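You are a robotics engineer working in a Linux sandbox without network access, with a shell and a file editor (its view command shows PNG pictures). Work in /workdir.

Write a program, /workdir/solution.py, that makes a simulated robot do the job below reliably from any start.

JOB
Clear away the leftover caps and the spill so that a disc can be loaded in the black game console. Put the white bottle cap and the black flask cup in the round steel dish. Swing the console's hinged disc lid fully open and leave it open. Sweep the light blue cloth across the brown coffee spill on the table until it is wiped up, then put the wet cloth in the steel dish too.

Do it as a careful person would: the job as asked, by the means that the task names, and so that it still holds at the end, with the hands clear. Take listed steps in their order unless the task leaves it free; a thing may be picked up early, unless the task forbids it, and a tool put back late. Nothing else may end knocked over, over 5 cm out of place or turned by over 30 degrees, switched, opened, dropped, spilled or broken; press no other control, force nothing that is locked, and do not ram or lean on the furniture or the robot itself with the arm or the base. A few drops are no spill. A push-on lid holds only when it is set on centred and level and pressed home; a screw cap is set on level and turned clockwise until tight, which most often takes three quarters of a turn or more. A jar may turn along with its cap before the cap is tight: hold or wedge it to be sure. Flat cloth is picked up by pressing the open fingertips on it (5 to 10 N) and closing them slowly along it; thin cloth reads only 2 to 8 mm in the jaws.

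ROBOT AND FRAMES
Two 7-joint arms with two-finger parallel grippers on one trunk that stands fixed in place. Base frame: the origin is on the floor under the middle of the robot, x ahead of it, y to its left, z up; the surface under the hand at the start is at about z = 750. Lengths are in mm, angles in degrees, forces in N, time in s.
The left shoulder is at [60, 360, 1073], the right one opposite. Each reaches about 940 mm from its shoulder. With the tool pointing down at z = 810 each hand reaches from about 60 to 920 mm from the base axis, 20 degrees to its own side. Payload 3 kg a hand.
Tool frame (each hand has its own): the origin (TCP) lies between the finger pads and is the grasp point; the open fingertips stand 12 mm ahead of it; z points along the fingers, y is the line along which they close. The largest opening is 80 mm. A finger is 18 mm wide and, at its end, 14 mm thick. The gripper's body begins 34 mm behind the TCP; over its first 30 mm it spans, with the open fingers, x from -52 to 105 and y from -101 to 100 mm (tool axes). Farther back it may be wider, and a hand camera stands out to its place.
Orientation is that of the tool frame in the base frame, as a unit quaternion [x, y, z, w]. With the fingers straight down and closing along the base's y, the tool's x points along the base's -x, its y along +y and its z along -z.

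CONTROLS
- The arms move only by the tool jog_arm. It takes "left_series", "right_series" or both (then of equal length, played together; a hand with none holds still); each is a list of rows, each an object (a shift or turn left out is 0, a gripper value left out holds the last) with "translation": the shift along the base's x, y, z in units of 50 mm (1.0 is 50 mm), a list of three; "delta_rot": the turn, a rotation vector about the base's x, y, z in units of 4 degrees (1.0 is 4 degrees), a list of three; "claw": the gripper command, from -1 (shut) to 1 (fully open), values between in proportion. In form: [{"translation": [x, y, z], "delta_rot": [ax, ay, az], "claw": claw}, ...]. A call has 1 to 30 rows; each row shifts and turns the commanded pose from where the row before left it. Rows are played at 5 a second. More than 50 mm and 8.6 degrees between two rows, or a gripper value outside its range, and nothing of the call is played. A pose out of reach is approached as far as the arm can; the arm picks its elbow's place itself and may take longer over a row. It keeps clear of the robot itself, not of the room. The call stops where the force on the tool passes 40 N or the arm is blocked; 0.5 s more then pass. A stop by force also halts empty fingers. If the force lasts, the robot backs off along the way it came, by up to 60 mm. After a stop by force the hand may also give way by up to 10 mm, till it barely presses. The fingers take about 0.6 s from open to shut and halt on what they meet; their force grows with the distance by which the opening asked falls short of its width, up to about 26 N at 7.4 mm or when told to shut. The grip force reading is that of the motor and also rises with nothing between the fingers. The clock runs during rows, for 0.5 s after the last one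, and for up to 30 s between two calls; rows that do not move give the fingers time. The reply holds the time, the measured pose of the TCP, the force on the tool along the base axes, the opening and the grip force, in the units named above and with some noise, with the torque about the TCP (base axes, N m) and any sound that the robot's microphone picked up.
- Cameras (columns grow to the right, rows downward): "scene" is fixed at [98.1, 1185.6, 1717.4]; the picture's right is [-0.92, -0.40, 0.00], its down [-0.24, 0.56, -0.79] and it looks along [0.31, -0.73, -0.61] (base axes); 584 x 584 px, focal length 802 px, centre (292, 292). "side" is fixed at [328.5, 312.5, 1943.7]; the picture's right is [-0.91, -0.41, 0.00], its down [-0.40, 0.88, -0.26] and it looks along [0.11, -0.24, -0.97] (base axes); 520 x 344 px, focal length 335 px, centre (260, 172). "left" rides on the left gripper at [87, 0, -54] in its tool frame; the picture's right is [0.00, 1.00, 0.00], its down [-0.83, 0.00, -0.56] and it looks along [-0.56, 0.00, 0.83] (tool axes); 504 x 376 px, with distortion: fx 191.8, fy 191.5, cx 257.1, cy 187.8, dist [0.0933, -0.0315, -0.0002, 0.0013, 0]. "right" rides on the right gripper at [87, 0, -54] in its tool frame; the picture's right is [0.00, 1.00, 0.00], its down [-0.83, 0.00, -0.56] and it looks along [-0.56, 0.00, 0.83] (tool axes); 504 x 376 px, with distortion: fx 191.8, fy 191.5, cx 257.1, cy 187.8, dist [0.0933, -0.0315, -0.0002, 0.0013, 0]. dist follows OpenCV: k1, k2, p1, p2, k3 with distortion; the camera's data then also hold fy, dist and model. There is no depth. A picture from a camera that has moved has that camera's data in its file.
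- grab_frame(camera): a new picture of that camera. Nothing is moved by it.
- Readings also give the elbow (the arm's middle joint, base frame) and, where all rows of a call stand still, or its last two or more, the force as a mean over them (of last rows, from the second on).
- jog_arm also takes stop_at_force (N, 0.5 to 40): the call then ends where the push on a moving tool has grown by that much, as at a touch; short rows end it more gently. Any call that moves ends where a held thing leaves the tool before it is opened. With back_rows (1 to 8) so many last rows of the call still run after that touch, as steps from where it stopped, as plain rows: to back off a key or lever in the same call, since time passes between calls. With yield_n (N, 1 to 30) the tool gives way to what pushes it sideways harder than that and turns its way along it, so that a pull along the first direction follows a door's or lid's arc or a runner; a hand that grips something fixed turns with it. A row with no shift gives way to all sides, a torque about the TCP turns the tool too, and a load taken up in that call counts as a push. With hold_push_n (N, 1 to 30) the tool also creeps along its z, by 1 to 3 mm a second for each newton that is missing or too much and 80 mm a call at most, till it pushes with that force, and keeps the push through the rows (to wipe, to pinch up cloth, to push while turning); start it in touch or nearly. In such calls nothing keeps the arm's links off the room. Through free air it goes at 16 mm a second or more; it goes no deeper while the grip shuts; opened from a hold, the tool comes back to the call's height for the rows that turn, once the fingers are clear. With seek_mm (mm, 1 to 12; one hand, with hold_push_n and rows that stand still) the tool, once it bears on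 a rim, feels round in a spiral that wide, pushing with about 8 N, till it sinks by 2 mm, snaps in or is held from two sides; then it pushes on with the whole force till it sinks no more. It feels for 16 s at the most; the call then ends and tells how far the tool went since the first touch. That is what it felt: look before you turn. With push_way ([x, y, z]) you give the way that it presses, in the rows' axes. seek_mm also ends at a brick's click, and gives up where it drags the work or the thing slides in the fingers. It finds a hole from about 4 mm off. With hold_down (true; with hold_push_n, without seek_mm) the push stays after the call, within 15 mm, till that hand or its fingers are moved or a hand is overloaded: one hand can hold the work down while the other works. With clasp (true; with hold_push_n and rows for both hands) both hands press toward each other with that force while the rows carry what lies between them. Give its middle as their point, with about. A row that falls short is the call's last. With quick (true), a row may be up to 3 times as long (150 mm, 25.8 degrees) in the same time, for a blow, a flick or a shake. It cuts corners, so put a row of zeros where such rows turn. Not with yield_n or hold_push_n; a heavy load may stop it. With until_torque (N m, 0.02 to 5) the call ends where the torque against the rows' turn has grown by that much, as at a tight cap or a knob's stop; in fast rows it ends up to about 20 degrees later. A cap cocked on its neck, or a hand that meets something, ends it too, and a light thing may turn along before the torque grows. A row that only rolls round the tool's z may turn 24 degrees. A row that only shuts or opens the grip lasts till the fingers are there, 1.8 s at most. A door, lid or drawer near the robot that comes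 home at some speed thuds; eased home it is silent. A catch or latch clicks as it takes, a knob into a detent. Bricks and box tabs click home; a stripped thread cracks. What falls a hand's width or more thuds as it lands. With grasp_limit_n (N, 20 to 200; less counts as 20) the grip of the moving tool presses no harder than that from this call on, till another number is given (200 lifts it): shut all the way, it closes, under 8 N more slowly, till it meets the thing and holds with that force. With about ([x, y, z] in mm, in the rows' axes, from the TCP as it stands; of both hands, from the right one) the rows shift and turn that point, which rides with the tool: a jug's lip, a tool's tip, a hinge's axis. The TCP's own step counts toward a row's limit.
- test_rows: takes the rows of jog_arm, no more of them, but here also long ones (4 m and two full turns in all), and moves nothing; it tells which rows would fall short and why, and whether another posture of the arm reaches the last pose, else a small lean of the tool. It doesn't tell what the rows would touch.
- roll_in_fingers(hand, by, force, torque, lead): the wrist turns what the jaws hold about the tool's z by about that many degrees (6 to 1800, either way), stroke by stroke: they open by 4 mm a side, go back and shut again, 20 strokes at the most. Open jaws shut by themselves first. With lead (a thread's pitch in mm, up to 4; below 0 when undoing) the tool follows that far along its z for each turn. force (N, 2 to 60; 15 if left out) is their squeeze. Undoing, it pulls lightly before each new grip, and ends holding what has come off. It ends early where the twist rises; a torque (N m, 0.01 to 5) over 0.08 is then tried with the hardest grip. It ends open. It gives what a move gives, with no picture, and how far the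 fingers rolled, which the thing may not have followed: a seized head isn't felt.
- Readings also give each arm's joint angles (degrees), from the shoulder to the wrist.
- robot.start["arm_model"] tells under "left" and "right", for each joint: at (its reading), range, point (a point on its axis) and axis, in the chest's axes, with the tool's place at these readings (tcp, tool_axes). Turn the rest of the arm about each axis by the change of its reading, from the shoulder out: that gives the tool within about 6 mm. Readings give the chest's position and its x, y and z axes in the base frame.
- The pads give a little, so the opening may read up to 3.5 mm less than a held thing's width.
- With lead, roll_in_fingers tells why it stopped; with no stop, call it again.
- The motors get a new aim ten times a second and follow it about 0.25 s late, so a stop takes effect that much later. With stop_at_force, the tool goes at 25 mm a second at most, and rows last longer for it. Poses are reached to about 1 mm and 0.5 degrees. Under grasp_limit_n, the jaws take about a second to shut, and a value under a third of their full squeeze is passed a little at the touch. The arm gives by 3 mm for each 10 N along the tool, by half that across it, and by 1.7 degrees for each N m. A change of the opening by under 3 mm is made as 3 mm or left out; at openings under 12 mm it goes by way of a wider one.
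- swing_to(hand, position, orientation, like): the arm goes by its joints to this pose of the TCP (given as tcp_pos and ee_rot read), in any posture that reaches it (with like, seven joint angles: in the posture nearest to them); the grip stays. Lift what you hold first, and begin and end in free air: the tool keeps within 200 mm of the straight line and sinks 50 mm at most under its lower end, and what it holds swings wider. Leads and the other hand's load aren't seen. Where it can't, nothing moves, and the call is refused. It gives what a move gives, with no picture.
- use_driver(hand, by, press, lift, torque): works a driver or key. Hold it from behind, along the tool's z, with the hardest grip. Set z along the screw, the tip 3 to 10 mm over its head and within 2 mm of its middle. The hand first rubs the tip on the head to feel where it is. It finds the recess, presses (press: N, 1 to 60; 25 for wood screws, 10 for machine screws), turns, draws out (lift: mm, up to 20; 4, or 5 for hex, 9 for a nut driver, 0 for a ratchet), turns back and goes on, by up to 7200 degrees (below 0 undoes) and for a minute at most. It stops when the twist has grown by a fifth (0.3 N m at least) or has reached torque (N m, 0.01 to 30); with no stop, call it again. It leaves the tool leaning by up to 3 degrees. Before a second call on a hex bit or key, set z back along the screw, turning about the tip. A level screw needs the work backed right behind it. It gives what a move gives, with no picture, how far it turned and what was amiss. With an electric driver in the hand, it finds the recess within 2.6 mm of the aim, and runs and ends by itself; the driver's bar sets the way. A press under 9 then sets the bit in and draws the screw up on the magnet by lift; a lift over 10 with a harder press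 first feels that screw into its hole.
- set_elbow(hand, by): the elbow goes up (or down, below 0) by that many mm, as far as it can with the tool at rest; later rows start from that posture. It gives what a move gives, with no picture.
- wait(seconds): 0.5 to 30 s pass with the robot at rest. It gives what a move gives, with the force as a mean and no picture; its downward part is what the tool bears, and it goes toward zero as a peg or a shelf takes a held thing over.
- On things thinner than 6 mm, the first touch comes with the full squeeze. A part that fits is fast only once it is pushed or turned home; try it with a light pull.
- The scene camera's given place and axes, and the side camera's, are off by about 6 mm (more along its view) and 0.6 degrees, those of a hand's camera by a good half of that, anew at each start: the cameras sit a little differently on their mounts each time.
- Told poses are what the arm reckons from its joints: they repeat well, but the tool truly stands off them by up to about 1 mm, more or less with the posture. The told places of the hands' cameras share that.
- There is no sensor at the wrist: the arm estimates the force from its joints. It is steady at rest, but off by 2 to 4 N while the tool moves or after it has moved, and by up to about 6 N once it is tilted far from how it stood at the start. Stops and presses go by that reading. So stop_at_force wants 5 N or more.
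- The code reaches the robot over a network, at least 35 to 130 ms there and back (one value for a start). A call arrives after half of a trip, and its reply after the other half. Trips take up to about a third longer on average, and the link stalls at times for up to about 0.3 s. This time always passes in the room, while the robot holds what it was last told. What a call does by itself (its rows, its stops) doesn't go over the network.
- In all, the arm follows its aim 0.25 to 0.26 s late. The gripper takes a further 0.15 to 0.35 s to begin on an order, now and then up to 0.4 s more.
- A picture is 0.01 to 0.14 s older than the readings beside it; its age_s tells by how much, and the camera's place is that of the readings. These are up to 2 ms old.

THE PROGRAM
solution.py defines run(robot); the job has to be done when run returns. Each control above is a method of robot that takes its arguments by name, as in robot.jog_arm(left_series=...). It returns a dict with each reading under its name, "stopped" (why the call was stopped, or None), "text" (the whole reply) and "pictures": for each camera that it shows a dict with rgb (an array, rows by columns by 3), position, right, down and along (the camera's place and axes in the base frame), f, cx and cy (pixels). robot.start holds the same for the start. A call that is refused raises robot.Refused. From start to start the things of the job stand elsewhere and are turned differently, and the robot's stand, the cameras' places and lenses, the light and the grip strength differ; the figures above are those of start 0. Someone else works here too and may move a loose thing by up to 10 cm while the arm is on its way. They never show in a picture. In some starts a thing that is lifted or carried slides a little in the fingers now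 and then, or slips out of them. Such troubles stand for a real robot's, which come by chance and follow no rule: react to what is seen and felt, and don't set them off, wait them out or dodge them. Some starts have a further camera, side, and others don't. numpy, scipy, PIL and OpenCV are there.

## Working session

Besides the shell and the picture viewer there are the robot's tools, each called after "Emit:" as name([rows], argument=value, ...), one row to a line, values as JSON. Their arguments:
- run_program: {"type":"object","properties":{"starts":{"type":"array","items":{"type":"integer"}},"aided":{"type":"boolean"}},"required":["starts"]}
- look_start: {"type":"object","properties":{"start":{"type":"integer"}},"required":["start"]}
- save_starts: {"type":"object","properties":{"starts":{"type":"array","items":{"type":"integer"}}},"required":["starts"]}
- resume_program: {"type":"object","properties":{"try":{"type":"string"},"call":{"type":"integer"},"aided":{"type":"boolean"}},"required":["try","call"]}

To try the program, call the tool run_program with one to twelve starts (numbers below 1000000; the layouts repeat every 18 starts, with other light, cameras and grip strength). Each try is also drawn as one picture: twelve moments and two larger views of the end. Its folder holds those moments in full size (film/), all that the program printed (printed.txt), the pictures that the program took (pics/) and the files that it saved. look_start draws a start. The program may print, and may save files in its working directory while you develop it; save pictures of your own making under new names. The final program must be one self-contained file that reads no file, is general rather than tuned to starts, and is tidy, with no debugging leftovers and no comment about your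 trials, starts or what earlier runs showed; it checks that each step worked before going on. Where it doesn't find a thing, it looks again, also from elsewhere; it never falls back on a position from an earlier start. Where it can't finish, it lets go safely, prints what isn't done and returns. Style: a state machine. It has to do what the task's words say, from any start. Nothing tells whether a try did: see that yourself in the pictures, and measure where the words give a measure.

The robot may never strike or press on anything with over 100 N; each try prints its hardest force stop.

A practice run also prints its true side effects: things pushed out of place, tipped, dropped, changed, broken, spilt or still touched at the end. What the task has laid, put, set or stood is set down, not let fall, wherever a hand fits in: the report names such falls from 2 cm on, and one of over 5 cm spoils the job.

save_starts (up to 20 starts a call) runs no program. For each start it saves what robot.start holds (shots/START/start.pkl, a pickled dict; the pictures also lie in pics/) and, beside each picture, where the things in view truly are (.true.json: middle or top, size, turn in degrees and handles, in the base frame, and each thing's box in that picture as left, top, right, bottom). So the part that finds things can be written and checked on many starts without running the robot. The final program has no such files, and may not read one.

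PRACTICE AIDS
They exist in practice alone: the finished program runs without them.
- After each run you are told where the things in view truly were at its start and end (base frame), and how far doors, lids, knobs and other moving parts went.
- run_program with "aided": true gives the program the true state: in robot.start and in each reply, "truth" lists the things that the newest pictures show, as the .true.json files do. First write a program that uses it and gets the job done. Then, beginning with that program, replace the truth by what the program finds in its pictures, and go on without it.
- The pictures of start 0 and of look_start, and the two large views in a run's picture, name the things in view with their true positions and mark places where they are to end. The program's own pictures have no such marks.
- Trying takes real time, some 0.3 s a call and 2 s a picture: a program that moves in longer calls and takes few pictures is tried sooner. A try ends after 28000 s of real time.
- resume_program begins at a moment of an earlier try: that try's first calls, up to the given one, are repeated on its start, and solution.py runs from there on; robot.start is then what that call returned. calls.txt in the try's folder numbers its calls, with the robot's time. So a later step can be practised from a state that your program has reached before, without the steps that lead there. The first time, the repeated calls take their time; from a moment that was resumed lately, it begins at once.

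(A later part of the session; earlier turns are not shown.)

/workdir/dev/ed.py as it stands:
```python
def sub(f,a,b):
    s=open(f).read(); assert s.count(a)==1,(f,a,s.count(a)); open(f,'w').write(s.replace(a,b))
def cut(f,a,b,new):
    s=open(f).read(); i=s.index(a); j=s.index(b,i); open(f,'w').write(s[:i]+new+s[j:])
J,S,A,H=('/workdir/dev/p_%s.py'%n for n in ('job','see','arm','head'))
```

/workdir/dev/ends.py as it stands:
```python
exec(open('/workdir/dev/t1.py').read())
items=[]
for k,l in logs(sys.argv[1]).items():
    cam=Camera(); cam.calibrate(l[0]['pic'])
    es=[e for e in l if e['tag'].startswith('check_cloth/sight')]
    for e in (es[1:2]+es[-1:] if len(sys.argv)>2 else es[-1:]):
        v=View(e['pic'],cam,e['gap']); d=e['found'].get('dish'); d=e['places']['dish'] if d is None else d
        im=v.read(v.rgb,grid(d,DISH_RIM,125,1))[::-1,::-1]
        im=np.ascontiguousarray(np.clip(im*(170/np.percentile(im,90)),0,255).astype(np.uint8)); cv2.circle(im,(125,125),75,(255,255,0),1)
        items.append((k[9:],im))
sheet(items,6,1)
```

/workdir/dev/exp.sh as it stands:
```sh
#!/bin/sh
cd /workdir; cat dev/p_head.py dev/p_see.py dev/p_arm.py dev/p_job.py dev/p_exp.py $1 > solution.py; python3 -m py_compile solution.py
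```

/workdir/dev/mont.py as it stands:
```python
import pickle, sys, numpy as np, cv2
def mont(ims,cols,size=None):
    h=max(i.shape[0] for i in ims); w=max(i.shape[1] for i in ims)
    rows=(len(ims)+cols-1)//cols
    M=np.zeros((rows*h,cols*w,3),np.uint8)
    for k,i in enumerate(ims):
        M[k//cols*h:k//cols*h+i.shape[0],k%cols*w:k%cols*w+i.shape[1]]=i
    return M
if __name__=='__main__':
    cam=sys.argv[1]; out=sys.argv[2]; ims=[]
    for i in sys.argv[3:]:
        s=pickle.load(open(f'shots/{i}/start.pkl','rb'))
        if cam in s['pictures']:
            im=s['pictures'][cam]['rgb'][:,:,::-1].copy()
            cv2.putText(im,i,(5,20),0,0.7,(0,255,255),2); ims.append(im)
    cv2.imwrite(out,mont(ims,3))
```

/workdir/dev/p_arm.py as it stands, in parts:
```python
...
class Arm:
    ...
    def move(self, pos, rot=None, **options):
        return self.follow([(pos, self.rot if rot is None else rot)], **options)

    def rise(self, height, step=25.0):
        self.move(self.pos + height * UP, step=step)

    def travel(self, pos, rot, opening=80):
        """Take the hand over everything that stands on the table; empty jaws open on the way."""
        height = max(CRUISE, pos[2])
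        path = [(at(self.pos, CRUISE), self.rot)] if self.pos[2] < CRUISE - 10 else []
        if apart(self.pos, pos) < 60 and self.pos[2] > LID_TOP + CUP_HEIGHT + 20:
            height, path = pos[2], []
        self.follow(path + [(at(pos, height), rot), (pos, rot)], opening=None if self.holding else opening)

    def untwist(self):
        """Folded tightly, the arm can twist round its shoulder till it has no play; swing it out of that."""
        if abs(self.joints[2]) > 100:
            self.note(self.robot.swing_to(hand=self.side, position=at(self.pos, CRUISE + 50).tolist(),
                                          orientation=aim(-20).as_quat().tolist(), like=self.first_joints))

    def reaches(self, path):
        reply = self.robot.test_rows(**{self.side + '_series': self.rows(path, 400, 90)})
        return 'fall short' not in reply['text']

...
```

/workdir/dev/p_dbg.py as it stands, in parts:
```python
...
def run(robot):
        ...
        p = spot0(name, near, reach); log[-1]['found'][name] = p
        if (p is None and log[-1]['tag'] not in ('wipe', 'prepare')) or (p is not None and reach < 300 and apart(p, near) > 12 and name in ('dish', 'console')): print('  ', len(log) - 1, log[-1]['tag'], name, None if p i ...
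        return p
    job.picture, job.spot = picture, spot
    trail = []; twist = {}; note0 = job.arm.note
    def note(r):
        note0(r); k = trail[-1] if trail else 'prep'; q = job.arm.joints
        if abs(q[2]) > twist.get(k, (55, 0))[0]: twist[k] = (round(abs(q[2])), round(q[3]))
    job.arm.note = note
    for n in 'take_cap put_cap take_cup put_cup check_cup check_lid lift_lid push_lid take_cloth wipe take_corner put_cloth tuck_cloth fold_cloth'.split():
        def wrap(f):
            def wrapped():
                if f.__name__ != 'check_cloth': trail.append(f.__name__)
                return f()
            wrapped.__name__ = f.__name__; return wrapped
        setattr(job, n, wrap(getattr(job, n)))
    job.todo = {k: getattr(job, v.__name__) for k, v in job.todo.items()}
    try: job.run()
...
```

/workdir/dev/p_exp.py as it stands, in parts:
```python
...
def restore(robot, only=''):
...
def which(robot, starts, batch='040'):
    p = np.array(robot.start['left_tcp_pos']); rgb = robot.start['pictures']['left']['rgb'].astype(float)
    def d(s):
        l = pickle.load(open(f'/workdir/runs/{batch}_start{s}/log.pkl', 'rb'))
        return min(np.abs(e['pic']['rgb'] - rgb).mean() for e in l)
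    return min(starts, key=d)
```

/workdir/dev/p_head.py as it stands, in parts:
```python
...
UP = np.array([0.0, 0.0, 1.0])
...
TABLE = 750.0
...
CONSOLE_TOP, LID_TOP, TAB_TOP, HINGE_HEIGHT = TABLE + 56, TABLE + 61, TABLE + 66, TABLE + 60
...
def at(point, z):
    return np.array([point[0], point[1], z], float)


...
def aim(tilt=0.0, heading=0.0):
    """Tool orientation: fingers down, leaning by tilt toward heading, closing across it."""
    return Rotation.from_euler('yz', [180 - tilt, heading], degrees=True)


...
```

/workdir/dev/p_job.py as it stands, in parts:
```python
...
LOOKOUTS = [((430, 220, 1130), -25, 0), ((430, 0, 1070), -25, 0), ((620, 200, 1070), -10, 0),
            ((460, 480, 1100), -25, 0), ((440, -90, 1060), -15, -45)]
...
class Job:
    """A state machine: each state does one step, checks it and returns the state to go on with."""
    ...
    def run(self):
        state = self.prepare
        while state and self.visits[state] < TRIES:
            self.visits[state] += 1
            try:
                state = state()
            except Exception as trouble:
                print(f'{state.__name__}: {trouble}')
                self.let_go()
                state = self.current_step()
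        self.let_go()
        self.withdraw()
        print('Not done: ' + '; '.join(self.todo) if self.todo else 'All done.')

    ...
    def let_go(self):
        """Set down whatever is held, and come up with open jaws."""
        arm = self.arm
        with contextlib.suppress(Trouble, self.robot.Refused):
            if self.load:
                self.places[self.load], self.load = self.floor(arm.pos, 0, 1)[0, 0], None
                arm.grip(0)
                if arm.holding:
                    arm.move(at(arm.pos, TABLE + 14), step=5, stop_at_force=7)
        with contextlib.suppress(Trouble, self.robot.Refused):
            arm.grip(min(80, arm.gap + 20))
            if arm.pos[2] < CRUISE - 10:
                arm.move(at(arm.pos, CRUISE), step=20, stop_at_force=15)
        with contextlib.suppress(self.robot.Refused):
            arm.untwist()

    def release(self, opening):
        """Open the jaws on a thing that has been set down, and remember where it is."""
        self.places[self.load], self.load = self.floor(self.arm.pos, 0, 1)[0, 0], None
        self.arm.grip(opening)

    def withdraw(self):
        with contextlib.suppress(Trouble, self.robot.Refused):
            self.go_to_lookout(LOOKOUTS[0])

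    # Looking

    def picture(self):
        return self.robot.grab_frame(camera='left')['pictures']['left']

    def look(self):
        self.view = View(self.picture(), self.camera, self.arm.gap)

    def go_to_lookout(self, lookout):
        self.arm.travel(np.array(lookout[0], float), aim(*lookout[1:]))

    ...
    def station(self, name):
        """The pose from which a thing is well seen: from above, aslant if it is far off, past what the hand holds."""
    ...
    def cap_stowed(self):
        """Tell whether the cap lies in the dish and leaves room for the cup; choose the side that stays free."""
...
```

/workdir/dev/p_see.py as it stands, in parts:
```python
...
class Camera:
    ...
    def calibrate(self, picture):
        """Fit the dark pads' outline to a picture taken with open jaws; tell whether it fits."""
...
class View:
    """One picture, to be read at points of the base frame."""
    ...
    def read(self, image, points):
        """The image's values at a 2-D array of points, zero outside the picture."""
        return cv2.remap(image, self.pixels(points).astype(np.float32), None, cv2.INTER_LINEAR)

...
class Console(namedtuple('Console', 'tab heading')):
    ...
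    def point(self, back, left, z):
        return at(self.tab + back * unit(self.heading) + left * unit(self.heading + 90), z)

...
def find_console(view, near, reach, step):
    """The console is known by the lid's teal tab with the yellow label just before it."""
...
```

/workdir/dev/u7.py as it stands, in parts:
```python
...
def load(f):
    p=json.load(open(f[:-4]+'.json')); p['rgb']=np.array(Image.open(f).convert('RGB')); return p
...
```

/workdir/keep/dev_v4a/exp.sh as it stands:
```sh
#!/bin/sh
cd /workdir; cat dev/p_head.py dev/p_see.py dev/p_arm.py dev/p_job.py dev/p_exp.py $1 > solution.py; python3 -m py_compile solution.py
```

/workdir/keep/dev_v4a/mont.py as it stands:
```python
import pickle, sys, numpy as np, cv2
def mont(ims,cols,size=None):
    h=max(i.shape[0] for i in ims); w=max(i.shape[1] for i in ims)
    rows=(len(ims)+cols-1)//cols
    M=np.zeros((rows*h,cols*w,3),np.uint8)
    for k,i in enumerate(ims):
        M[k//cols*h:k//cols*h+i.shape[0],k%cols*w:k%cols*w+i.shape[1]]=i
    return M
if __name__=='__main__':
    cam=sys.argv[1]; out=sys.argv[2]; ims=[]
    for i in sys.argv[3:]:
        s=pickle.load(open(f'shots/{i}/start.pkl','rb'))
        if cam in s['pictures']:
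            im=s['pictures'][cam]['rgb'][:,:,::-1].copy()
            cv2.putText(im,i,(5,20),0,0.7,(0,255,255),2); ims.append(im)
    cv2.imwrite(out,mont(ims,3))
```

Emit:
run_program(starts=[129,131,132,133,134,135])

```text
start 129: the program ran to its end; ended at 202 s after 99 calls; force stops 0; side effects: none; picture: runs/062_start129/film.png
truly, at the start (base frame, mm): bottle cap middle [750.0, 170.0, 819.0], turned -90.0 degrees; steel parts dish middle [323.0, 59.0, 771.0], turned -123.0 degrees; flask cup middle [820.0, 220.0, 844.0], turned -90.0 degrees; disc lid middle [796.0, 203.0, 809.0], turned to -0.0 degrees (shut 0.0, open 100.0); microfibre cloth middle [350.0, 428.0, 753.0], its own corners [[254.0, 511.0, 754.0], [266.0, 333.0, 753.0], [445.0, 345.0, 755.0], [434.0, 524.0, 753.0]], 100% lying open; hook pick middle [545.0, -55.0, 758.0], turned 1.0 degrees
truly, at the end (base frame, mm): bottle cap middle [361.0, 80.0, 773.0], turned -84.0 degrees; steel parts dish middle [318.0, 63.0, 771.0], turned -125.0 degrees; flask cup middle [301.0, 82.0, 797.0], turned -129.0 degrees; disc lid middle [890.0, 203.0, 890.0], turned to 100.0 degrees (shut 0.0, open 100.0); microfibre cloth middle [323.0, 29.0, 792.0], its own corners [[379.0, 55.0, 775.0], [304.0, 44.0, 767.0], [371.0, 36.0, 767.0], [383.0, 73.0, 808.0]], 21% lying open; flowered mug middle [559.0, -620.0, 802.0], turned -131.0 degrees; alcohol bottle middle [511.0, -301.0, 846.0], turned -70.0 degrees; torch button middle [495.0, 120.0, 770.0], slid to -0.0 (shut 0.0, open 2.0); pocket torch middle [495.0, 135.0, 760.0], turned -90.0 degrees; console video plug middle [565.0, 247.0, 755.0], turned -140.0 degrees
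truly, parts that move: disc lid turns from 0 (shut) to 100 (open) degrees: -0 at the start, -0 to 100 on the way, 100 at the end; console power button slides from 0 (shut) to 2 (open) mm: -0 at the start, -0 to -0 on the way, -0 at the end; torch button slides from 0 (shut) to 2 (open) mm: -0 at the start, -0 to -0 on the way, -0 at the end; power strip switch turns from -12 (shut) to 12 (open) degrees: 12 at the start, 12 to 12 on the way, 12 at the end; monitor power button slides from 0 (shut) to 2 (open) mm: -0 at the start, -0 to -0 on the way, -0 at the end; monitor screen turns from -3 (shut) to 12 (open) degrees: -0 at the start, -0 to -0 on the way, -0 at the end; disc spindle turns from 0 (shut) to 360 (open) degrees: 0 at the start, 0 to 0 on the way, 0 at the end; right thumb stick turns from 0 (shut) to 20 (open) degrees: 0 at the start, 0 to 0 on the way, 0 at the end
cloth in/out 7092 280 88.0
All done.
14 CAPS LID CLOTH lid 98.3 pics 21 twist {}

start 131: the program ran to its end; ended at 213 s after 108 calls; force stops 0; side effects: none; picture: runs/062_start131/film.png
truly, at the start (base frame, mm): bottle cap middle [750.0, 170.0, 819.0], turned -90.0 degrees; steel parts dish middle [296.0, 84.0, 771.0], turned 89.0 degrees; flask cup middle [820.0, 220.0, 844.0], turned -90.0 degrees; disc lid middle [796.0, 203.0, 809.0], turned to -0.0 degrees (shut 0.0, open 100.0); microfibre cloth middle [350.0, 428.0, 753.0], its own corners [[254.0, 511.0, 754.0], [266.0, 333.0, 753.0], [445.0, 345.0, 755.0], [434.0, 524.0, 753.0]], 100% lying open; alcohol bottle middle [595.0, -267.0, 846.0], turned -156.0 degrees; console power button middle [722.0, 66.0, 807.0], slid to -0.0 (shut 0.0, open 2.0); console power plug middle [657.0, 52.0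, 779.0], turned -90.0 degrees; small glass dish middle [575.0, -145.0, 767.0], turned -90.0 degrees; hook pick middle [545.0, -55.0, 758.0], turned 1.0 degrees; console power cord middle [692.0, -4.0, 763.0]; cotton bud middle [520.0, -8.0, 752.0], turned 17.0 degrees; wooden toothpick middle [515.0, -102.0, 751.0], turned 13.0 degrees; power strip switch middle [772.0, -75.0, 783.0], turned to 12.0 degrees (shut -12.0, open 12.0); torch button middle [495.0, 120.0, 770.0], slid to -0.0 (shut 0.0, open 2.0); console mains plug middle [825.0, -68.0, 785.0], turned -90.0 degrees
truly, at the end (base frame, mm): bottle cap middle [340.0, 98.0, 773.0], turned -113.0 degrees; steel parts dish middle [293.0, 92.0, 771.0], turned 86.0 degrees; flask cup middle [275.0, 109.0, 797.0], turned -129.0 degrees; disc lid middle [890.0, 203.0, 890.0], turned to 100.0 degrees (shut 0.0, open 100.0); microfibre cloth middle [320.0, 72.0, 799.0], its own corners [[325.0, 42.0, 767.0], [313.0, 120.0, 804.0], [337.0, 46.0, 779.0], [364.0, 82.0, 799.0]], 21% lying open; flowered mug middle [559.0, -620.0, 802.0], turned -131.0 degrees; torch button middle [495.0, 120.0, 770.0], slid to -0.0 (shut 0.0, open 2.0); pocket torch middle [495.0, 135.0, 760.0], turned -90.0 degrees; console video plug middle [565.0, 247.0, 755.0], turned -140.0 degrees; alcohol bottle middle [595.0, -267.0, 846.0], turned -156.0 degrees
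truly, parts that move: disc lid turns from 0 (shut) to 100 (open) degrees: -0 at the start, -0 to 100 on the way, 100 at the end; console power button slides from 0 (shut) to 2 (open) mm: -0 at the start, -0 to -0 on the way, -0 at the end; power strip switch turns from -12 (shut) to 12 (open) degrees: 12 at the start, 12 to 12 on the way, 12 at the end; torch button slides from 0 (shut) to 2 (open) mm: -0 at the start, -0 to -0 on the way, -0 at the end; monitor power button slides from 0 (shut) to 2 (open) mm: -0 at the start, -0 to -0 on the way, -0 at the end; monitor screen turns from -3 (shut) to 12 (open) degrees: -0 at the start, -0 to -0 on the way, -0 at the end; disc spindle turns from 0 (shut) to 360 (open) degrees: -0 at the start, -0 to -0 on the way, -0 at the end; right thumb stick turns from 0 (shut) to 20 (open) degrees: 0 at the start, 0 to 0 on the way, 0 at the end
cloth in/out 6436 600 91.0
cloth in/out 6288 500 97.0
All done.
15 CAPS LID CLOTH tuck lid 97.5 pics 22 twist {'put_cap': (74, 156), 'put_cup': (85, 155), 'check_cup': (87, 135), 'check_lid': (123, 86), 'lift_lid': (130, 95), 'push_lid': (145, 94), 'take_cloth': (143, 163), 'wipe': (139, 153), 'take_corner': (134, 152), 'put_cloth': (104, 149), 'tuck_cloth': (108, 144)}

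start 132: the program ran to its end; ended at 221 s after 108 calls; force stops 0; side effects: none; picture: runs/062_start132/film.png
truly, at the start (base frame, mm): bottle cap middle [800.0, 220.0, 819.0], turned -90.0 degrees; steel parts dish middle [369.0, 34.0, 771.0], turned 51.0 degrees; flask cup middle [870.0, 270.0, 844.0], turned -90.0 degrees; disc lid middle [846.0, 253.0, 809.0], turned to -0.0 degrees (shut 0.0, open 100.0); microfibre cloth middle [400.0, 478.0, 753.0], its own corners [[304.0, 561.0, 754.0], [316.0, 383.0, 753.0], [495.0, 395.0, 755.0], [484.0, 574.0, 753.0]], 100% lying open; hook pick middle [595.0, -5.0, 758.0], turned 1.0 degrees; cotton bud middle [570.0, 42.0, 752.0], turned 17.0 degrees; wooden toothpick middle [565.0, -52.0, 751.0], turned 13.0 degrees; alcohol bottle middle [637.0, -196.0, 846.0], turned -110.0 degrees; small glass dish middle [625.0, -95.0, 767.0], turned -90.0 degrees; pocket torch middle [545.0, 185.0, 760.0], turned -90.0 degrees; console power plug middle [707.0, 102.0, 779.0], turned -90.0 degrees
truly, at the end (base frame, mm): bottle cap middle [404.0, 65.0, 773.0], turned -87.0 degrees; steel parts dish middle [368.0, 39.0, 771.0], turned 50.0 degrees; flask cup middle [348.0, 55.0, 797.0], turned -130.0 degrees; disc lid middle [939.0, 253.0, 890.0], turned to 100.0 degrees (shut 0.0, open 100.0); microfibre cloth middle [374.0, 9.0, 792.0], its own corners [[412.0, 49.0, 787.0], [349.0, 17.0, 831.0], [410.0, 32.0, 767.0], [429.0, 64.0, 815.0]], 21% lying open; flowered mug middle [609.0, -570.0, 802.0], turned -131.0 degrees; torch button middle [545.0, 170.0, 770.0], slid to -0.0 (shut 0.0, open 2.0); pocket torch middle [545.0, 185.0, 760.0], turned -90.0 degrees; console video plug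 middle [615.0, 297.0, 755.0], turned -140.0 degrees; cotton bud middle [570.0, 42.0, 752.0], turned 17.0 degrees
truly, parts that move: disc lid turns from 0 (shut) to 100 (open) degrees: -0 at the start, -0 to 100 on the way, 100 at the end; console power button slides from 0 (shut) to 2 (open) mm: -0 at the start, -0 to -0 on the way, -0 at the end; torch button slides from 0 (shut) to 2 (open) mm: -0 at the start, -0 to -0 on the way, -0 at the end; power strip switch turns from -12 (shut) to 12 (open) degrees: 12 at the start, 12 to 12 on the way, 12 at the end; monitor power button slides from 0 (shut) to 2 (open) mm: -0 at the start, -0 to -0 on the way, -0 at the end; monitor screen turns from -3 (shut) to 12 (open) degrees: -0 at the start, -0 to -0 on the way, -0 at the end; disc spindle turns from 0 (shut) to 360 (open) degrees: -0 at the start, -0 to -0 on the way, -0 at the end; right thumb stick turns from 0 (shut) to 20 (open) degrees: 0 at the start, 0 to 0 on the way, 0 at the end
cloth in/out 7424 1044 97.0
cloth in/out 7192 40 81.0
All done.
15 CAPS LID CLOTH tuck lid 97.2 pics 22 twist {}

start 133: the program ran to its end; ended at 202 s after 104 calls; force stops 0; side effects: none; picture: runs/062_start133/film.png
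truly, at the start (base frame, mm): bottle cap middle [750.0, 120.0, 819.0], turned -90.0 degrees; steel parts dish middle [323.0, -50.0, 771.0], turned -160.0 degrees; flask cup middle [820.0, 170.0, 844.0], turned -90.0 degrees; disc lid middle [796.0, 153.0, 809.0], turned to -0.0 degrees (shut 0.0, open 100.0); microfibre cloth middle [350.0, 378.0, 753.0], its own corners [[254.0, 461.0, 754.0], [266.0, 283.0, 753.0], [445.0, 295.0, 755.0], [434.0, 474.0, 753.0]], 100% lying open; alcohol bottle middle [497.0, -251.0, 846.0], turned -173.0 degrees; small glass dish middle [575.0, -195.0, 767.0], turned -90.0 degrees; hook pick middle [545.0, -105.0, 758.0], turned 1.0 degrees; wooden toothpick middle [515.0, -152.0, 751.0], turned 13.0 degrees; console power button middle [722.0, 16.0, 807.0], slid to -0.0 (shut 0.0, open 2.0); cotton bud middle [520.0, -58.0, 752.0], turned 17.0 degrees; console power plug middle [657.0, 2.0, 779.0], turned -90.0 degrees
truly, at the end (base frame, mm): bottle cap middle [356.0, -34.0, 773.0], turned -97.0 degrees; steel parts dish middle [318.0, -44.0, 771.0], turned -158.0 degrees; flask cup middle [301.0, -26.0, 797.0], turned -133.0 degrees; disc lid middle [890.0, 153.0, 890.0], turned to 100.0 degrees (shut 0.0, open 100.0); microfibre cloth middle [348.0, -52.0, 796.0], its own corners [[339.0, -93.0, 767.0], [330.0, 0.0, 799.0], [340.0, -99.0, 769.0], [391.0, -60.0, 794.0]], 22% lying open; flowered mug middle [559.0, -670.0, 802.0], turned -131.0 degrees; torch button middle [495.0, 70.0, 770.0], slid to -0.0 (shut 0.0, open 2.0); console video plug middle [565.0, 197.0, 755.0], turned -140.0 degrees; pocket torch middle [495.0, 85.0, 760.0], turned -90.0 degrees; alcohol bottle middle [497.0, -251.0, 846.0], turned -173.0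 degrees
truly, parts that move: disc lid turns from 0 (shut) to 100 (open) degrees: -0 at the start, -0 to 100 on the way, 100 at the end; console power button slides from 0 (shut) to 2 (open) mm: -0 at the start, -0 to -0 on the way, -0 at the end; torch button slides from 0 (shut) to 2 (open) mm: -0 at the start, -0 to -0 on the way, -0 at the end; power strip switch turns from -12 (shut) to 12 (open) degrees: 12 at the start, 12 to 12 on the way, 12 at the end; monitor power button slides from 0 (shut) to 2 (open) mm: -0 at the start, -0 to -0 on the way, -0 at the end; monitor screen turns from -3 (shut) to 12 (open) degrees: -0 at the start, -0 to -0 on the way, -0 at the end; disc spindle turns from 0 (shut) to 360 (open) degrees: 0 at the start, 0 to 0 on the way, 0 at the end; right thumb stick turns from 0 (shut) to 20 (open) degrees: 0 at the start, 0 to 0 on the way, 0 at the end
cloth in/out 7048 128 84.0
All done.
14 CAPS LID CLOTH lid 97.9 pics 21 twist {'take_cloth': (116, 162), 'wipe': (121, 149), 'take_corner': (119, 152), 'put_cloth': (108, 128)}

start 134: the program ran to its end; ended at 227 s after 104 calls; force stops 0; side effects: none; picture: runs/062_start134/film.png
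truly, at the start (base frame, mm): bottle cap middle [750.0, 170.0, 819.0], turned -90.0 degrees; steel parts dish middle [357.0, -162.0, 771.0], turned -171.0 degrees; flask cup middle [820.0, 220.0, 844.0], turned -90.0 degrees; disc lid middle [796.0, 203.0, 809.0], turned to -0.0 degrees (shut 0.0, open 100.0); microfibre cloth middle [350.0, 428.0, 753.0], its own corners [[254.0, 511.0, 754.0], [266.0, 333.0, 753.0], [445.0, 345.0, 755.0], [434.0, 524.0, 753.0]], 100% lying open; video lead middle [662.0, 402.0, 754.0]; alcohol bottle middle [527.0, -238.0, 846.0], turned -38.0 degrees; monitor screen middle [890.0, 570.0, 988.0], turned to -0.0 degrees (shut -3.0, open 12.0); right thumb stick middle [557.0, 641.0, 791.0], turned to 0.0 degrees (shut 0.0, open 20.0); console video plug middle [565.0, 247.0, 755.0], turned -140.0 degrees; right stick dome middle [557.0, 641.0, 778.0], turned to -0.0 degrees (shut 0.0, open 20.0); small usb plug middle [626.0, 598.0, 754.0], turned 175.0 degrees; number four button middle [532.0, 656.0, 779.0], slid to -0.0 (shut 0.0, open 2.0); small glass dish middle [575.0, -145.0, 767.0], turned -90.0 degrees; hook pick middle [545.0, -55.0, 758.0], turned 1.0 degrees; console power button middle [722.0, 66.0, 807.0], slid to -0.0 (shut 0.0, open 2.0)
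truly, at the end (base frame, mm): bottle cap middle [398.0, -140.0, 773.0], turned -92.0 degrees; steel parts dish middle [359.0, -156.0, 771.0], turned -171.0 degrees; flask cup middle [343.0, -137.0, 797.0], turned -143.0 degrees; disc lid middle [890.0, 203.0, 890.0], turned to 100.0 degrees (shut 0.0, open 100.0); microfibre cloth middle [375.0, -168.0, 804.0], its own corners [[404.0, -192.0, 767.0], [382.0, -130.0, 768.0], [330.0, -203.0, 767.0], [436.0, -178.0, 792.0]], 24% lying open; flowered mug middle [559.0, -620.0, 802.0], turned -131.0 degrees; torch button middle [495.0, 120.0, 770.0], slid to -0.0 (shut 0.0, open 2.0); pocket torch middle [495.0, 135.0, 760.0], turned -90.0 degrees; console video plug middle [565.0, 247.0, 755.0], turned -140.0 degrees; alcohol bottle middle [527.0, -238.0, 846.0], turned -38.0 degrees; cotton bud middle [520.0, -8.0, 752.0], turned 17.0 degrees
truly, parts that move: disc lid turns from 0 (shut) to 100 (open) degrees: -0 at the start, -0 to 100 on the way, 100 at the end; monitor screen turns from -3 (shut) to 12 (open) degrees: -0 at the start, -0 to -0 on the way, -0 at the end; right thumb stick turns from 0 (shut) to 20 (open) degrees: 0 at the start, 0 to 0 on the way, 0 at the end; right stick dome turns from 0 (shut) to 20 (open) degrees: -0 at the start, -0 to -0 on the way, -0 at the end; number four button slides from 0 (shut) to 2 (open) mm: -0 at the start, -0 to -0 on the way, -0 at the end; console power button slides from 0 (shut) to 2 (open) mm: -0 at the start, -0 to -0 on the way, -0 at the end; number three button slides from 0 (shut) to 2 (open) mm: -0 at the start, -0 to -0 on the way, -0 at the end; link button slides from 0 (shut) to 2 (open) mm: -0 at the start, -0 to -0 on the way, -0 at the end
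cloth in/out 7912 116 84.0
All done.
14 CAPS LID CLOTH lid 97.6 pics 21 twist {'wipe': (60, 133), 'put_cloth': (131, 74)}

start 135: the program ran to its end; ended at 211 s after 102 calls; force stops 0; side effects: none; picture: runs/062_start135/film.png
truly, at the start (base frame, mm): bottle cap middle [750.0, 220.0, 819.0], turned -90.0 degrees; steel parts dish middle [353.0, -77.0, 771.0], turned 23.0 degrees; flask cup middle [820.0, 270.0, 844.0], turned -90.0 degrees; disc lid middle [796.0, 253.0, 809.0], turned to -0.0 degrees (shut 0.0, open 100.0); microfibre cloth middle [350.0, 478.0, 753.0], its own corners [[254.0, 561.0, 754.0], [266.0, 383.0, 753.0], [445.0, 395.0, 755.0], [434.0, 574.0, 753.0]], 100% lying open
truly, at the end (base frame, mm): bottle cap middle [393.0, -67.0, 773.0], turned -98.0 degrees; steel parts dish middle [351.0, -74.0, 771.0], turned 26.0 degrees; flask cup middle [335.0, -55.0, 797.0], turned -134.0 degrees; disc lid middle [889.0, 253.0, 890.0], turned to 100.0 degrees (shut 0.0, open 100.0); microfibre cloth middle [362.0, -99.0, 799.0], its own corners [[409.0, -63.0, 767.0], [322.0, -128.0, 773.0], [398.0, -102.0, 768.0], [431.0, -85.0, 792.0]], 26% lying open; flowered mug middle [559.0, -570.0, 802.0], turned -131.0 degrees; torch button middle [495.0, 170.0, 770.0], slid to -0.0 (shut 0.0, open 2.0); pocket torch middle [495.0, 185.0, 760.0], turned -90.0 degrees; console video plug middle [565.0, 297.0, 755.0], turned -140.0 degrees; alcohol bottle middle [589.0, -306.0, 846.0], turned 161.0 degrees; cotton bud middle [520.0, 42.0, 752.0], turned 17.0 degrees; console power plug middle [657.0, 101.0, 779.0], turned -90.0 degrees; hook pick middle [545.0, -5.0, 758.0], turned 1.0 degrees; console power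 button middle [722.0, 115.0, 807.0], slid to -0.0 (shut 0.0, open 2.0)
truly, parts that move: disc lid turns from 0 (shut) to 100 (open) degrees: -0 at the start, -0 to 100 on the way, 100 at the end; console power button slides from 0 (shut) to 2 (open) mm: -0 at the start, -0 to -0 on the way, -0 at the end; power strip switch turns from -12 (shut) to 12 (open) degrees: 12 at the start, 12 to 12 on the way, 12 at the end; torch button slides from 0 (shut) to 2 (open) mm: -0 at the start, -0 to -0 on the way, -0 at the end; blue case lid turns from 0 (shut) to 178 (open) degrees: -0 at the start, -0 to -0 on the way, -0 at the end; monitor power button slides from 0 (shut) to 2 (open) mm: -0 at the start, -0 to -0 on the way, -0 at the end; monitor screen turns from -3 (shut) to 12 (open) degrees: -0 at the start, -0 to -0 on the way, -0 at the end; disc spindle turns from 0 (shut) to 360 (open) degrees: -0 at the start, -0 to -0 on the way, -0 at the end
cloth in/out 7692 476 94.0
All done.
14 CAPS LID CLOTH lid 97.9 pics 21 twist {}
```

```bash
cd /workdir; cat > /tmp/ed3.py <<'EOF'
exec(open('/workdir/dev/ed.py').read())
cut(A, "    def untwist(self):", "    def reaches(self, path):", '''    def swing(self, pos, rot):
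        """Go to a pose by the joints, in the posture nearest to the one that the arm began with."""
        self.note(self.robot.swing_to(hand=self.side, position=list(pos), orientation=rot.as_quat().tolist(),
                                      like=self.first_joints))

''')
sub(J, '''        with contextlib.suppress(self.robot.Refused):
            arm.untwist()
''', '')
sub(J, '''            try:
                state = state()
''', '''            try:
                self.untwist()
                state = state()
''')
sub(J, '''    # Looking
''', '''    def untwist(self):
        """Working close in twists the arm round its shoulder till it has no play; this is undone high up."""
        if abs(self.arm.joints[2]) > 70 and not self.load:
            self.withdraw()
            with contextlib.suppress(self.robot.Refused):
                self.arm.swing(LOOKOUTS[0][0], aim(*LOOKOUTS[0][1:]))

    # Looking
''')
D='/workdir/dev/p_dbg.py'
sub(D, "    job.arm.note = note\n", '''    job.arm.note = note; swing0 = job.arm.swing
    def swing(*a):
        q = np.round(job.arm.joints[:3]).tolist(); trail.append('SWING%s' % q); swing0(*a); trail[-1] += str(np.round(job.arm.joints[:3]).tolist())
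    job.arm.swing = swing
''')
EOF
python3 /tmp/ed3.py; python3 dev/ends.py '062*'; cat > dev/e10.py <<'EOF'
def run(robot):
    job = restore(robot, '058_start128'); arm = job.arm
    arm.first_joints = [-11.7, -17.8, -1.8, 121.2, -0.6, 76.6, -13.3]
    s0 = robot.swing_to
    def swing(**k):
        print('from', np.round(arm.joints), arm.pos)
        try: r = s0(**k)
        except Exception as e: print('refused', e); raise
        print('swing', np.round(r['left_joint angles'])); return r
    robot.swing_to = swing
    job.let_go()
    job.places['cup'] = np.array([538., 215., 750.]); job.cap_stowed()
    job.todo = {'cup': job.check_cup}
    state = job.take_cup
    for _ in range(12):
        try:
            job.untwist(); state = state(); print(state and state.__name__, np.round(arm.joints), arm.pos)
        except Trouble as t:
            print(t); job.let_go(); state = job.check_cup
        if state is None: break
EOF
dev/exp.sh dev/e10.py
```

```text
(no output)
```

View /workdir/view/a.png

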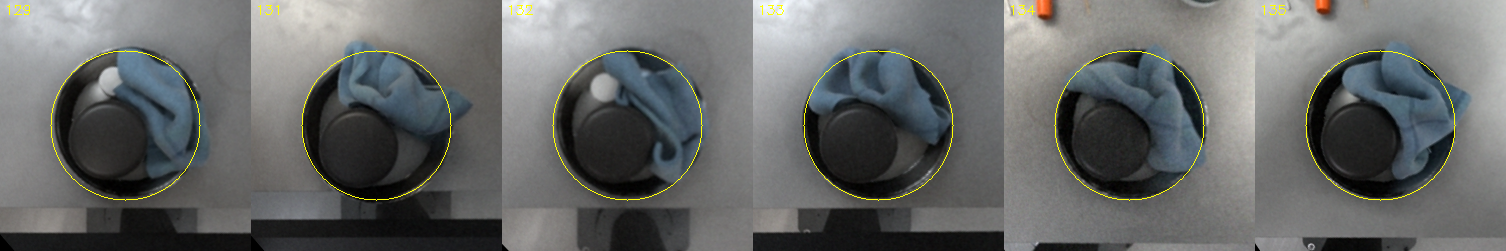

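Emit:
resume_program(try="060_start128", call=62)

```text
start 128: the program ran to its end; ended at 118 s after 24 calls; force stops 0; side effects: none; picture: runs/063_start128/film.png
truly, at the start (base frame, mm): bottle cap middle [750.0, 220.0, 819.0], turned -90.0 degrees; steel parts dish middle [310.0, 0.0, 771.0], turned -21.0 degrees; flask cup middle [820.0, 270.0, 844.0], turned -90.0 degrees; disc lid middle [796.0, 253.0, 809.0], turned to -0.0 degrees (shut 0.0, open 100.0); microfibre cloth middle [350.0, 478.0, 753.0], its own corners [[254.0, 561.0, 754.0], [266.0, 383.0, 753.0], [445.0, 395.0, 755.0], [434.0, 574.0, 753.0]], 100% lying open; console power plug middle [657.0, 102.0, 779.0], turned -90.0 degrees; alcohol bottle middle [495.0, -180.0, 846.0], turned -122.0 degrees; hook pick middle [545.0, -5.0, 758.0], turned 1.0 degrees; console power button middle [722.0, 116.0, 807.0], slid to -0.0 (shut 0.0, open 2.0); cotton bud middle [520.0, 42.0, 752.0], turned 17.0 degrees; torch button middle [495.0, 170.0, 770.0], slid to -0.0 (shut 0.0, open 2.0); wooden toothpick middle [515.0, -52.0, 751.0], turned 13.0 degrees; small glass dish middle [575.0, -95.0, 767.0], turned -90.0 degrees; console power cord middle [692.0, 46.0, 763.0]; pocket torch middle [495.0, 185.0, 760.0], turned -90.0 degrees; power strip switch middle [772.0, -25.0, 783.0], turned to 12.0 degrees (shut -12.0, open 12.0)
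truly, at the end (base frame, mm): bottle cap middle [344.0, 8.0, 773.0], turned -97.0 degrees; steel parts dish middle [305.0, 4.0, 771.0], turned -23.0 degrees; flask cup middle [288.0, 25.0, 797.0], turned -178.0 degrees; disc lid middle [796.0, 253.0, 809.0], turned to -0.0 degrees (shut 0.0, open 100.0); microfibre cloth middle [350.0, 478.0, 753.0], its own corners [[254.0, 561.0, 754.0], [266.0, 383.0, 753.0], [445.0, 395.0, 755.0], [434.0, 574.0, 753.0]], 100% lying open; alcohol bottle middle [495.0, -180.0, 846.0], turned -122.0 degrees; hook pick middle [545.0, -5.0, 758.0], turned 1.0 degrees; cotton bud middle [520.0, 42.0, 752.0], turned 17.0 degrees; small glass dish middle [575.0, -95.0, 767.0], turned -90.0 degrees; torch button middle [489.0, 170.0, 770.0], slid to -0.0 (shut 0.0, open 2.0); pocket torch middle [489.0, 184.0, 760.0], turned -87.0 degrees; flowered mug middle [559.0, -570.0, 802.0], turned -131.0 degrees; console power plug middle [657.0, 102.0, 779.0], turned -90.0 degrees; console power cord middle [692.0, 46.0, 763.0]; console power button middle [722.0, 116.0, 807.0], slid to -0.0 (shut 0.0, open 2.0)
truly, parts that move: disc lid turns from 0 (shut) to 100 (open) degrees: -0 at the start, -0 to -0 on the way, -0 at the end; console power button slides from 0 (shut) to 2 (open) mm: -0 at the start, -0 to -0 on the way, -0 at the end; torch button slides from 0 (shut) to 2 (open) mm: -0 at the start, -0 to -0 on the way, -0 at the end; power strip switch turns from -12 (shut) to 12 (open) degrees: 12 at the start, 12 to 12 on the way, 12 at the end
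restored 058_start128 13 take_cup/ready_to_grasp/still_there 43.39
from [-154.  -19.  165.  151.  -41.   -6.   44.] [491.4 222.5 804.4]
swing [ -8. -14.  23. 122.  11.  96.  12.]
put_cup [ -6.  20.  17. 137. -14.  24.  17.] [552.3 251.3 820.9]
check_cup [  7.  -1.  49. 155.   2.  25.  -1.] [290.5  21.8 873.2]
None [  8.  16.  49. 120. -11.  75.   9.] [332.5 -35.5 954.9]
```

```bash
cd /workdir; cp dev/p_*.py keep/; cat dev/e6.py; cat dev/data.py | head -40; cat > dev/e11.py <<'EOF'
# lay the cap and the cup on their sides on the table, and photograph them
def run(robot):
    job = restore(robot, '040_'); arm = job.arm; log = []
    k = {'116': 0, '118': 1, '120': 2, '130': 3}[which_one(robot)]
    for name, place, h in (('cap', [(600, 60), (470, 270), (560, 230), (620, -40)][k], (0, 40, -30, 20)[k]), ('cup', [(430, 130), (600, 30), (420, 100), (440, 230)][k], (10, -40, 30, 0)[k])):
        state = getattr(job, 'take_' + name)
        while not job.load: state()
        g = job.grasp_tilt; pos = at(place, 0) + shift(job)
        arm.travel(at(pos, 900), aim(g - 35, h))
        arm.move(at(pos, 860), aim(g - 62, h), step=20)
        arm.move(at(pos, TABLE + 25), step=6, stop_at_force=6); print(name, 'z', arm.pos[2])
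        job.release(80); arm.move(arm.pos + 50 * arm.rot.apply(-UP), step=15); arm.rise(60)
    for name in ('cap', 'cup'):
        for d in ((0, 0, 0), (50, -60, 0)):
            pos, rot = job.station(name); arm.travel(pos + d, rot)
            log.append(dict(tag=name, pic=job.picture(), gap=arm.gap, pos=arm.pos, places=dict(job.places)))
    for lk in LOOKOUTS[:3]:
        job.go_to_lookout(lk); log.append(dict(tag='look', pic=job.picture(), gap=arm.gap, pos=arm.pos, places=dict(job.places)))
    pickle.dump(dict(log=log, camera=job.camera.__dict__, console=tuple(job.console)), open('lying.pkl', 'wb'))
def shift(job): return at(job.console.tab, 0) - [718, 203, 0]
def which_one(robot): return str(which(robot, [116, 118, 120, 130]))
EOF
ls runs | grep 040; sed -n 5,14p runs/040_start116/calls.txt
```

```text
TRIES = 8
def run(robot):
    s = which(robot, ('118', '116', '120')); job = restore(robot, '040_start' + s)
    job.places['cup'] = job.console.point(80, 0, LID_TOP)
    del job.todo[next(iter(job.todo))]
    for k in list(job.todo)[2:]:
        del job.todo[k]
    drops = {'118': {'cap': [0.1,0.2], 'cup': []}, '116': {'cap': [], 'cup': []}, '120': {'cap': [0.15, 0.1], 'cup': [0.2, 0.9]}}[s]
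    carry0 = job.carry_to_dish; arm = job.arm; n = [0]
    def carry(height):
        if not drops[job.load]: return carry0(height)
        w = drops[job.load].pop(0); dish = job.places['dish']; h = bearing(dish - SHOULDER)
        level = max(arm.pos[2], DISH_RIM + 25 + HANG[job.load])
        arm.move(at(arm.pos, level))
        if isinstance(w, float): arm.move(at(arm.pos + w * (dish + [50, 140, 0] - arm.pos), level), aim(job.grasp_tilt, w * h / 2), step=30)
        else: arm.move(at(dish + {'mid': 2 * unit(h), 'look': 40 * unit(h), 'rim': 74 * unit(70)}[w], height), aim(0 if w == 'look' else job.grasp_tilt / 2, h), step=30)
        arm.grip(80); arm.opening = 0
        print('dropped', job.load, w, arm.pos.round())
        raise Trouble('sim')
    job.carry_to_dish = carry
    spot0 = job.spot
    def spot(name, near, reach):
        p = spot0(name, near, reach)
        if name != 'dish' and (p is not None or reach < 300): print('   ', name, reach, None if p is None else p.round().tolist())
        return p
    job.spot = spot
    job.prepare = job.take_cap
    job.run()
import pickle, glob, sys, numpy as np, cv2
sys.path.insert(0,'/workdir/dev')
from mont import mont
def logs(pat='01[57]*'):
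    return {f.split('/')[-2]: pickle.load(open(f,'rb')) for f in sorted(glob.glob(f'/workdir/runs/{pat}/log.pkl'))}
def tagged(tag,pat='01[57]*'):
    return [(k,e) for k,l in logs(pat).items() for e in l if e['tag']==tag]
def sheet(items,cols,k=1,out='/workdir/view/a.png'):
    ims=[]
    for name,im in items:
        im=cv2.resize(np.ascontiguousarray(im[:,:,::-1]),None,fx=k,fy=k,interpolation=cv2.INTER_CUBIC if k>1 else cv2.INTER_AREA)
        cv2.putText(im,name,(4,14),0,0.45,(0,255,255),1); ims.append(im)
    cv2.imwrite(out,mont(ims,cols))
if __name__=='__main__':
    sheet([(k[4:]+' '+t,e['pic']['rgb']) for t in sys.argv[3:] for k,e in tagged(t)],int(sys.argv[1]),float(sys.argv[2]))
040_start116
040_start117
040_start118
040_start119
040_start120
040_start130
5 9.9 s grab_frame
6 13.7 s jog_arm
7 13.7 s grab_frame
8 14.9 s jog_arm
9 14.9 s grab_frame
10 15.2 s test_rows
11 16.6 s jog_arm
12 16.7 s grab_frame
13 19.0 s jog_arm
14 20.8 s jog_arm
```

```bash
cd /workdir; python3 - <<'EOF'
s=open('dev/e11.py').read()
s=s.replace("job = restore(robot, '040_'); arm = job.arm; log = []\n    k = {'116': 0, '118': 1, '120': 2, '130': 3}[which_one(robot)]","s = which_one(robot); job = restore(robot, '040_start' + s); arm = job.arm; log = []\n    job.places['cup'] = job.console.point(80, 0, LID_TOP)\n    k = {'116': 0, '118': 1, '120': 2, '130': 3}[s]")
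open('dev/e11.py','w').write(s)
EOF
dev/exp.sh dev/e11.py
```

```text
(no output)
```

Emit:
resume_program(try="040_start116", call=9)

```text
start 116: the program crashed; ended at 34 s after 14 calls; force stops 0; side effects: bottle cap was let fall 4 cm into its place; picture: runs/064_start116/film.png
truly, at the start (base frame, mm): bottle cap middle [750.0, 170.0, 819.0], turned -90.0 degrees; steel parts dish middle [357.0, -162.0, 771.0], turned -171.0 degrees; flask cup middle [820.0, 220.0, 844.0], turned -90.0 degrees; disc lid middle [796.0, 203.0, 809.0], turned to -0.0 degrees (shut 0.0, open 100.0); microfibre cloth middle [350.0, 428.0, 753.0], its own corners [[254.0, 511.0, 754.0], [266.0, 333.0, 753.0], [445.0, 345.0, 755.0], [434.0, 524.0, 753.0]], 100% lying open; alcohol bottle middle [527.0, -238.0, 846.0], turned -38.0 degrees; hook pick middle [545.0, -55.0, 758.0], turned 1.0 degrees; wooden toothpick middle [515.0, -102.0, 751.0], turned 13.0 degrees; cotton bud middle [520.0, -8.0, 752.0], turned 17.0 degrees; small glass dish middle [575.0, -145.0, 767.0], turned -90.0 degrees; torch button middle [495.0, 120.0, 770.0], slid to -0.0 (shut 0.0, open 2.0); pocket torch middle [495.0, 135.0, 760.0], turned -90.0 degrees; monitor screen middle [890.0, 570.0, 988.0], turned to -0.0 degrees (shut -3.0, open 12.0); video lead middle [662.0, 402.0, 754.0]; right thumb stick middle [557.0, 641.0, 791.0], turned to 0.0 degrees (shut 0.0, open 20.0); right stick dome middle [557.0, 641.0, 778.0], turned to -0.0 degrees (shut 0.0, open 20.0)
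truly, at the end (base frame, mm): bottle cap middle [653.0, 195.0, 765.0], turned -173.0 degrees; steel parts dish middle [357.0, -162.0, 771.0], turned -171.0 degrees; flask cup middle [820.0, 220.0, 844.0], turned -90.0 degrees; disc lid middle [796.0, 203.0, 809.0], turned to -0.0 degrees (shut 0.0, open 100.0); microfibre cloth middle [350.0, 428.0, 753.0], its own corners [[254.0, 511.0, 754.0], [266.0, 333.0, 753.0], [445.0, 345.0, 755.0], [434.0, 524.0, 753.0]], 100% lying open; console power plug middle [657.0, 52.0, 779.0], turned -90.0 degrees; console power button middle [722.0, 66.0, 807.0], slid to -0.0 (shut 0.0, open 2.0); console power cord middle [692.0, -4.0, 763.0]; cotton bud middle [520.0, -8.0, 752.0], turned 17.0 degrees; pocket torch middle [495.0, 135.0, 760.0], turned -90.0 degrees; hook pick middle [545.0, -55.0, 758.0], turned 1.0 degrees; game console middle [780.0, 150.0, 778.0], turned -90.0 degrees; power strip switch middle [772.0, -75.0, 783.0], turned to 12.0 degrees (shut -12.0, open 12.0); console video plug middle [565.0, 247.0, 755.0], turned -140.0 degrees; wooden toothpick middle [515.0, -102.0, 751.0], turned 13.0 degrees; small glass dish middle [575.0, -145.0, 767.0], turned -90.0 degrees
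truly, parts that move: disc lid turns from 0 (shut) to 100 (open) degrees: -0 at the start, -0 to -0 on the way, -0 at the end; torch button slides from 0 (shut) to 2 (open) mm: -0 at the start, -0 to -0 on the way, -0 at the end; monitor screen turns from -3 (shut) to 12 (open) degrees: -0 at the start, -0 to -0 on the way, -0 at the end; right thumb stick turns from 0 (shut) to 20 (open) degrees: 0 at the start, 0 to 0 on the way, 0 at the end; right stick dome turns from 0 (shut) to 20 (open) degrees: -0 at the start, -0 to -0 on the way, -0 at the end; number four button slides from 0 (shut) to 2 (open) mm: -0 at the start, -0 to -0 on the way, -0 at the end; blue case lid turns from 0 (shut) to 178 (open) degrees: -0 at the start, -0 to -0 on the way, -0 at the end; console power button slides from 0 (shut) to 2 (open) mm: -0 at the start, -0 to -0 on the way, -0 at the end
restored 040_start116 3 take_cap/sight 0.72
cap z 816.8
Traceback (most recent call last):
  File "solution.py", line 1053, in run
    job.release(80); arm.move(arm.pos + 50 * arm.rot.apply(-UP), step=15); arm.rise(60)
                     ~~~~~~~~^^^^^^^^^^^^^^^^^^^^^^^^^^^^^^^^^^^^^^^^^^^^
  File "solution.py", line 383, in move
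    return self.follow([(pos, self.rot if rot is None else rot)], **options)
           ~~~~~~~~~~~^^^^^^^^^^^^^^^^^^^^^^^^^^^^^^^^^^^^^^^^^^^^^^^^^^^^^^
  File "solution.py", line 379, in follow
    raise Trouble(f'the {self.side} hand did not get to {np.round(path[-1][0]).tolist()}')
<run_path>.Trouble: the left hand did not get to [639.0, 61.0, 849.0]
```

```bash
cd /workdir; tail -2 runs/064_start116/calls.txt; cat > dev/e11.py <<'EOF'
# lay the cap and the cup on their sides on the table, and photograph them
def run(robot):
    s = '116' if robot.start['left_tcp_pos'][2] < 900 else str(which(robot, [116, 118, 120, 130]))
    l = pickle.load(open(f'/workdir/runs/040_start{s}/log.pkl', 'rb'))
    job = Job(robot); arm = job.arm; log = []; job.camera.calibrate(l[0]['pic']); job.places = dict(l[3]['places'])
    job.console = find_console(View(l[2]['pic'], job.camera, l[2]['gap']), l[2]['found']['console'], 140, 0.6)
    job.places['cup'] = job.console.point(80, 0, LID_TOP)
    k = {'116': 0, '118': 1, '120': 2, '130': 3}[s]
    if k == 0:
        arm.move(arm.pos + [-60, 0, 60]); arm.move(at(arm.pos, 960), aim(0)); job.places['cap'] = np.array([653., 195, 750])
    for name, place, h in (('cap', [None, (430, 250), (450, 30), (440, 200)][k], (0, -10, -30, 20)[k]), ('cup', [(420, 100), (440, 70), (420, 210), (440, 30)][k], (-30, -50, 10, -20)[k])):
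        if place is None: continue
        state = getattr(job, 'take_' + name)
        while not job.load: state()
        g = job.grasp_tilt; pos = at(place, 0)
        try:
            arm.travel(at(pos, 920), aim(g - 25, h))
            arm.move(at(pos, 860), aim(g - 58, h), step=20)
            arm.move(at(pos, TABLE + 25), step=6, stop_at_force=6)
        except Trouble as t: print(t)
        print(name, 'z', arm.pos[2])
        job.release(80); arm.move(arm.pos + 40 * arm.rot.apply(-UP) + 20 * UP, step=15); arm.move(arm.pos + 70 * UP, aim(-15, h))
    for name in ('cap', 'cup'):
        for d in ((0, 0, 0), (50, -60, 0)):
            pos, rot = job.station(name); arm.travel(pos + d, rot)
            log.append(dict(tag=name, pic=job.picture(), gap=arm.gap, pos=arm.pos, places=dict(job.places)))
    for lk in LOOKOUTS[:3]:
        job.go_to_lookout(lk); log.append(dict(tag='look', pic=job.picture(), gap=arm.gap, pos=arm.pos, places=dict(job.places)))
    pickle.dump(dict(log=log, camera=job.camera.__dict__, console=tuple(job.console)), open('lying.pkl', 'wb'))
EOF
dev/exp.sh dev/e11.py
```

```text
22 33.2 s jog_arm
23 34.3 s jog_arm
```

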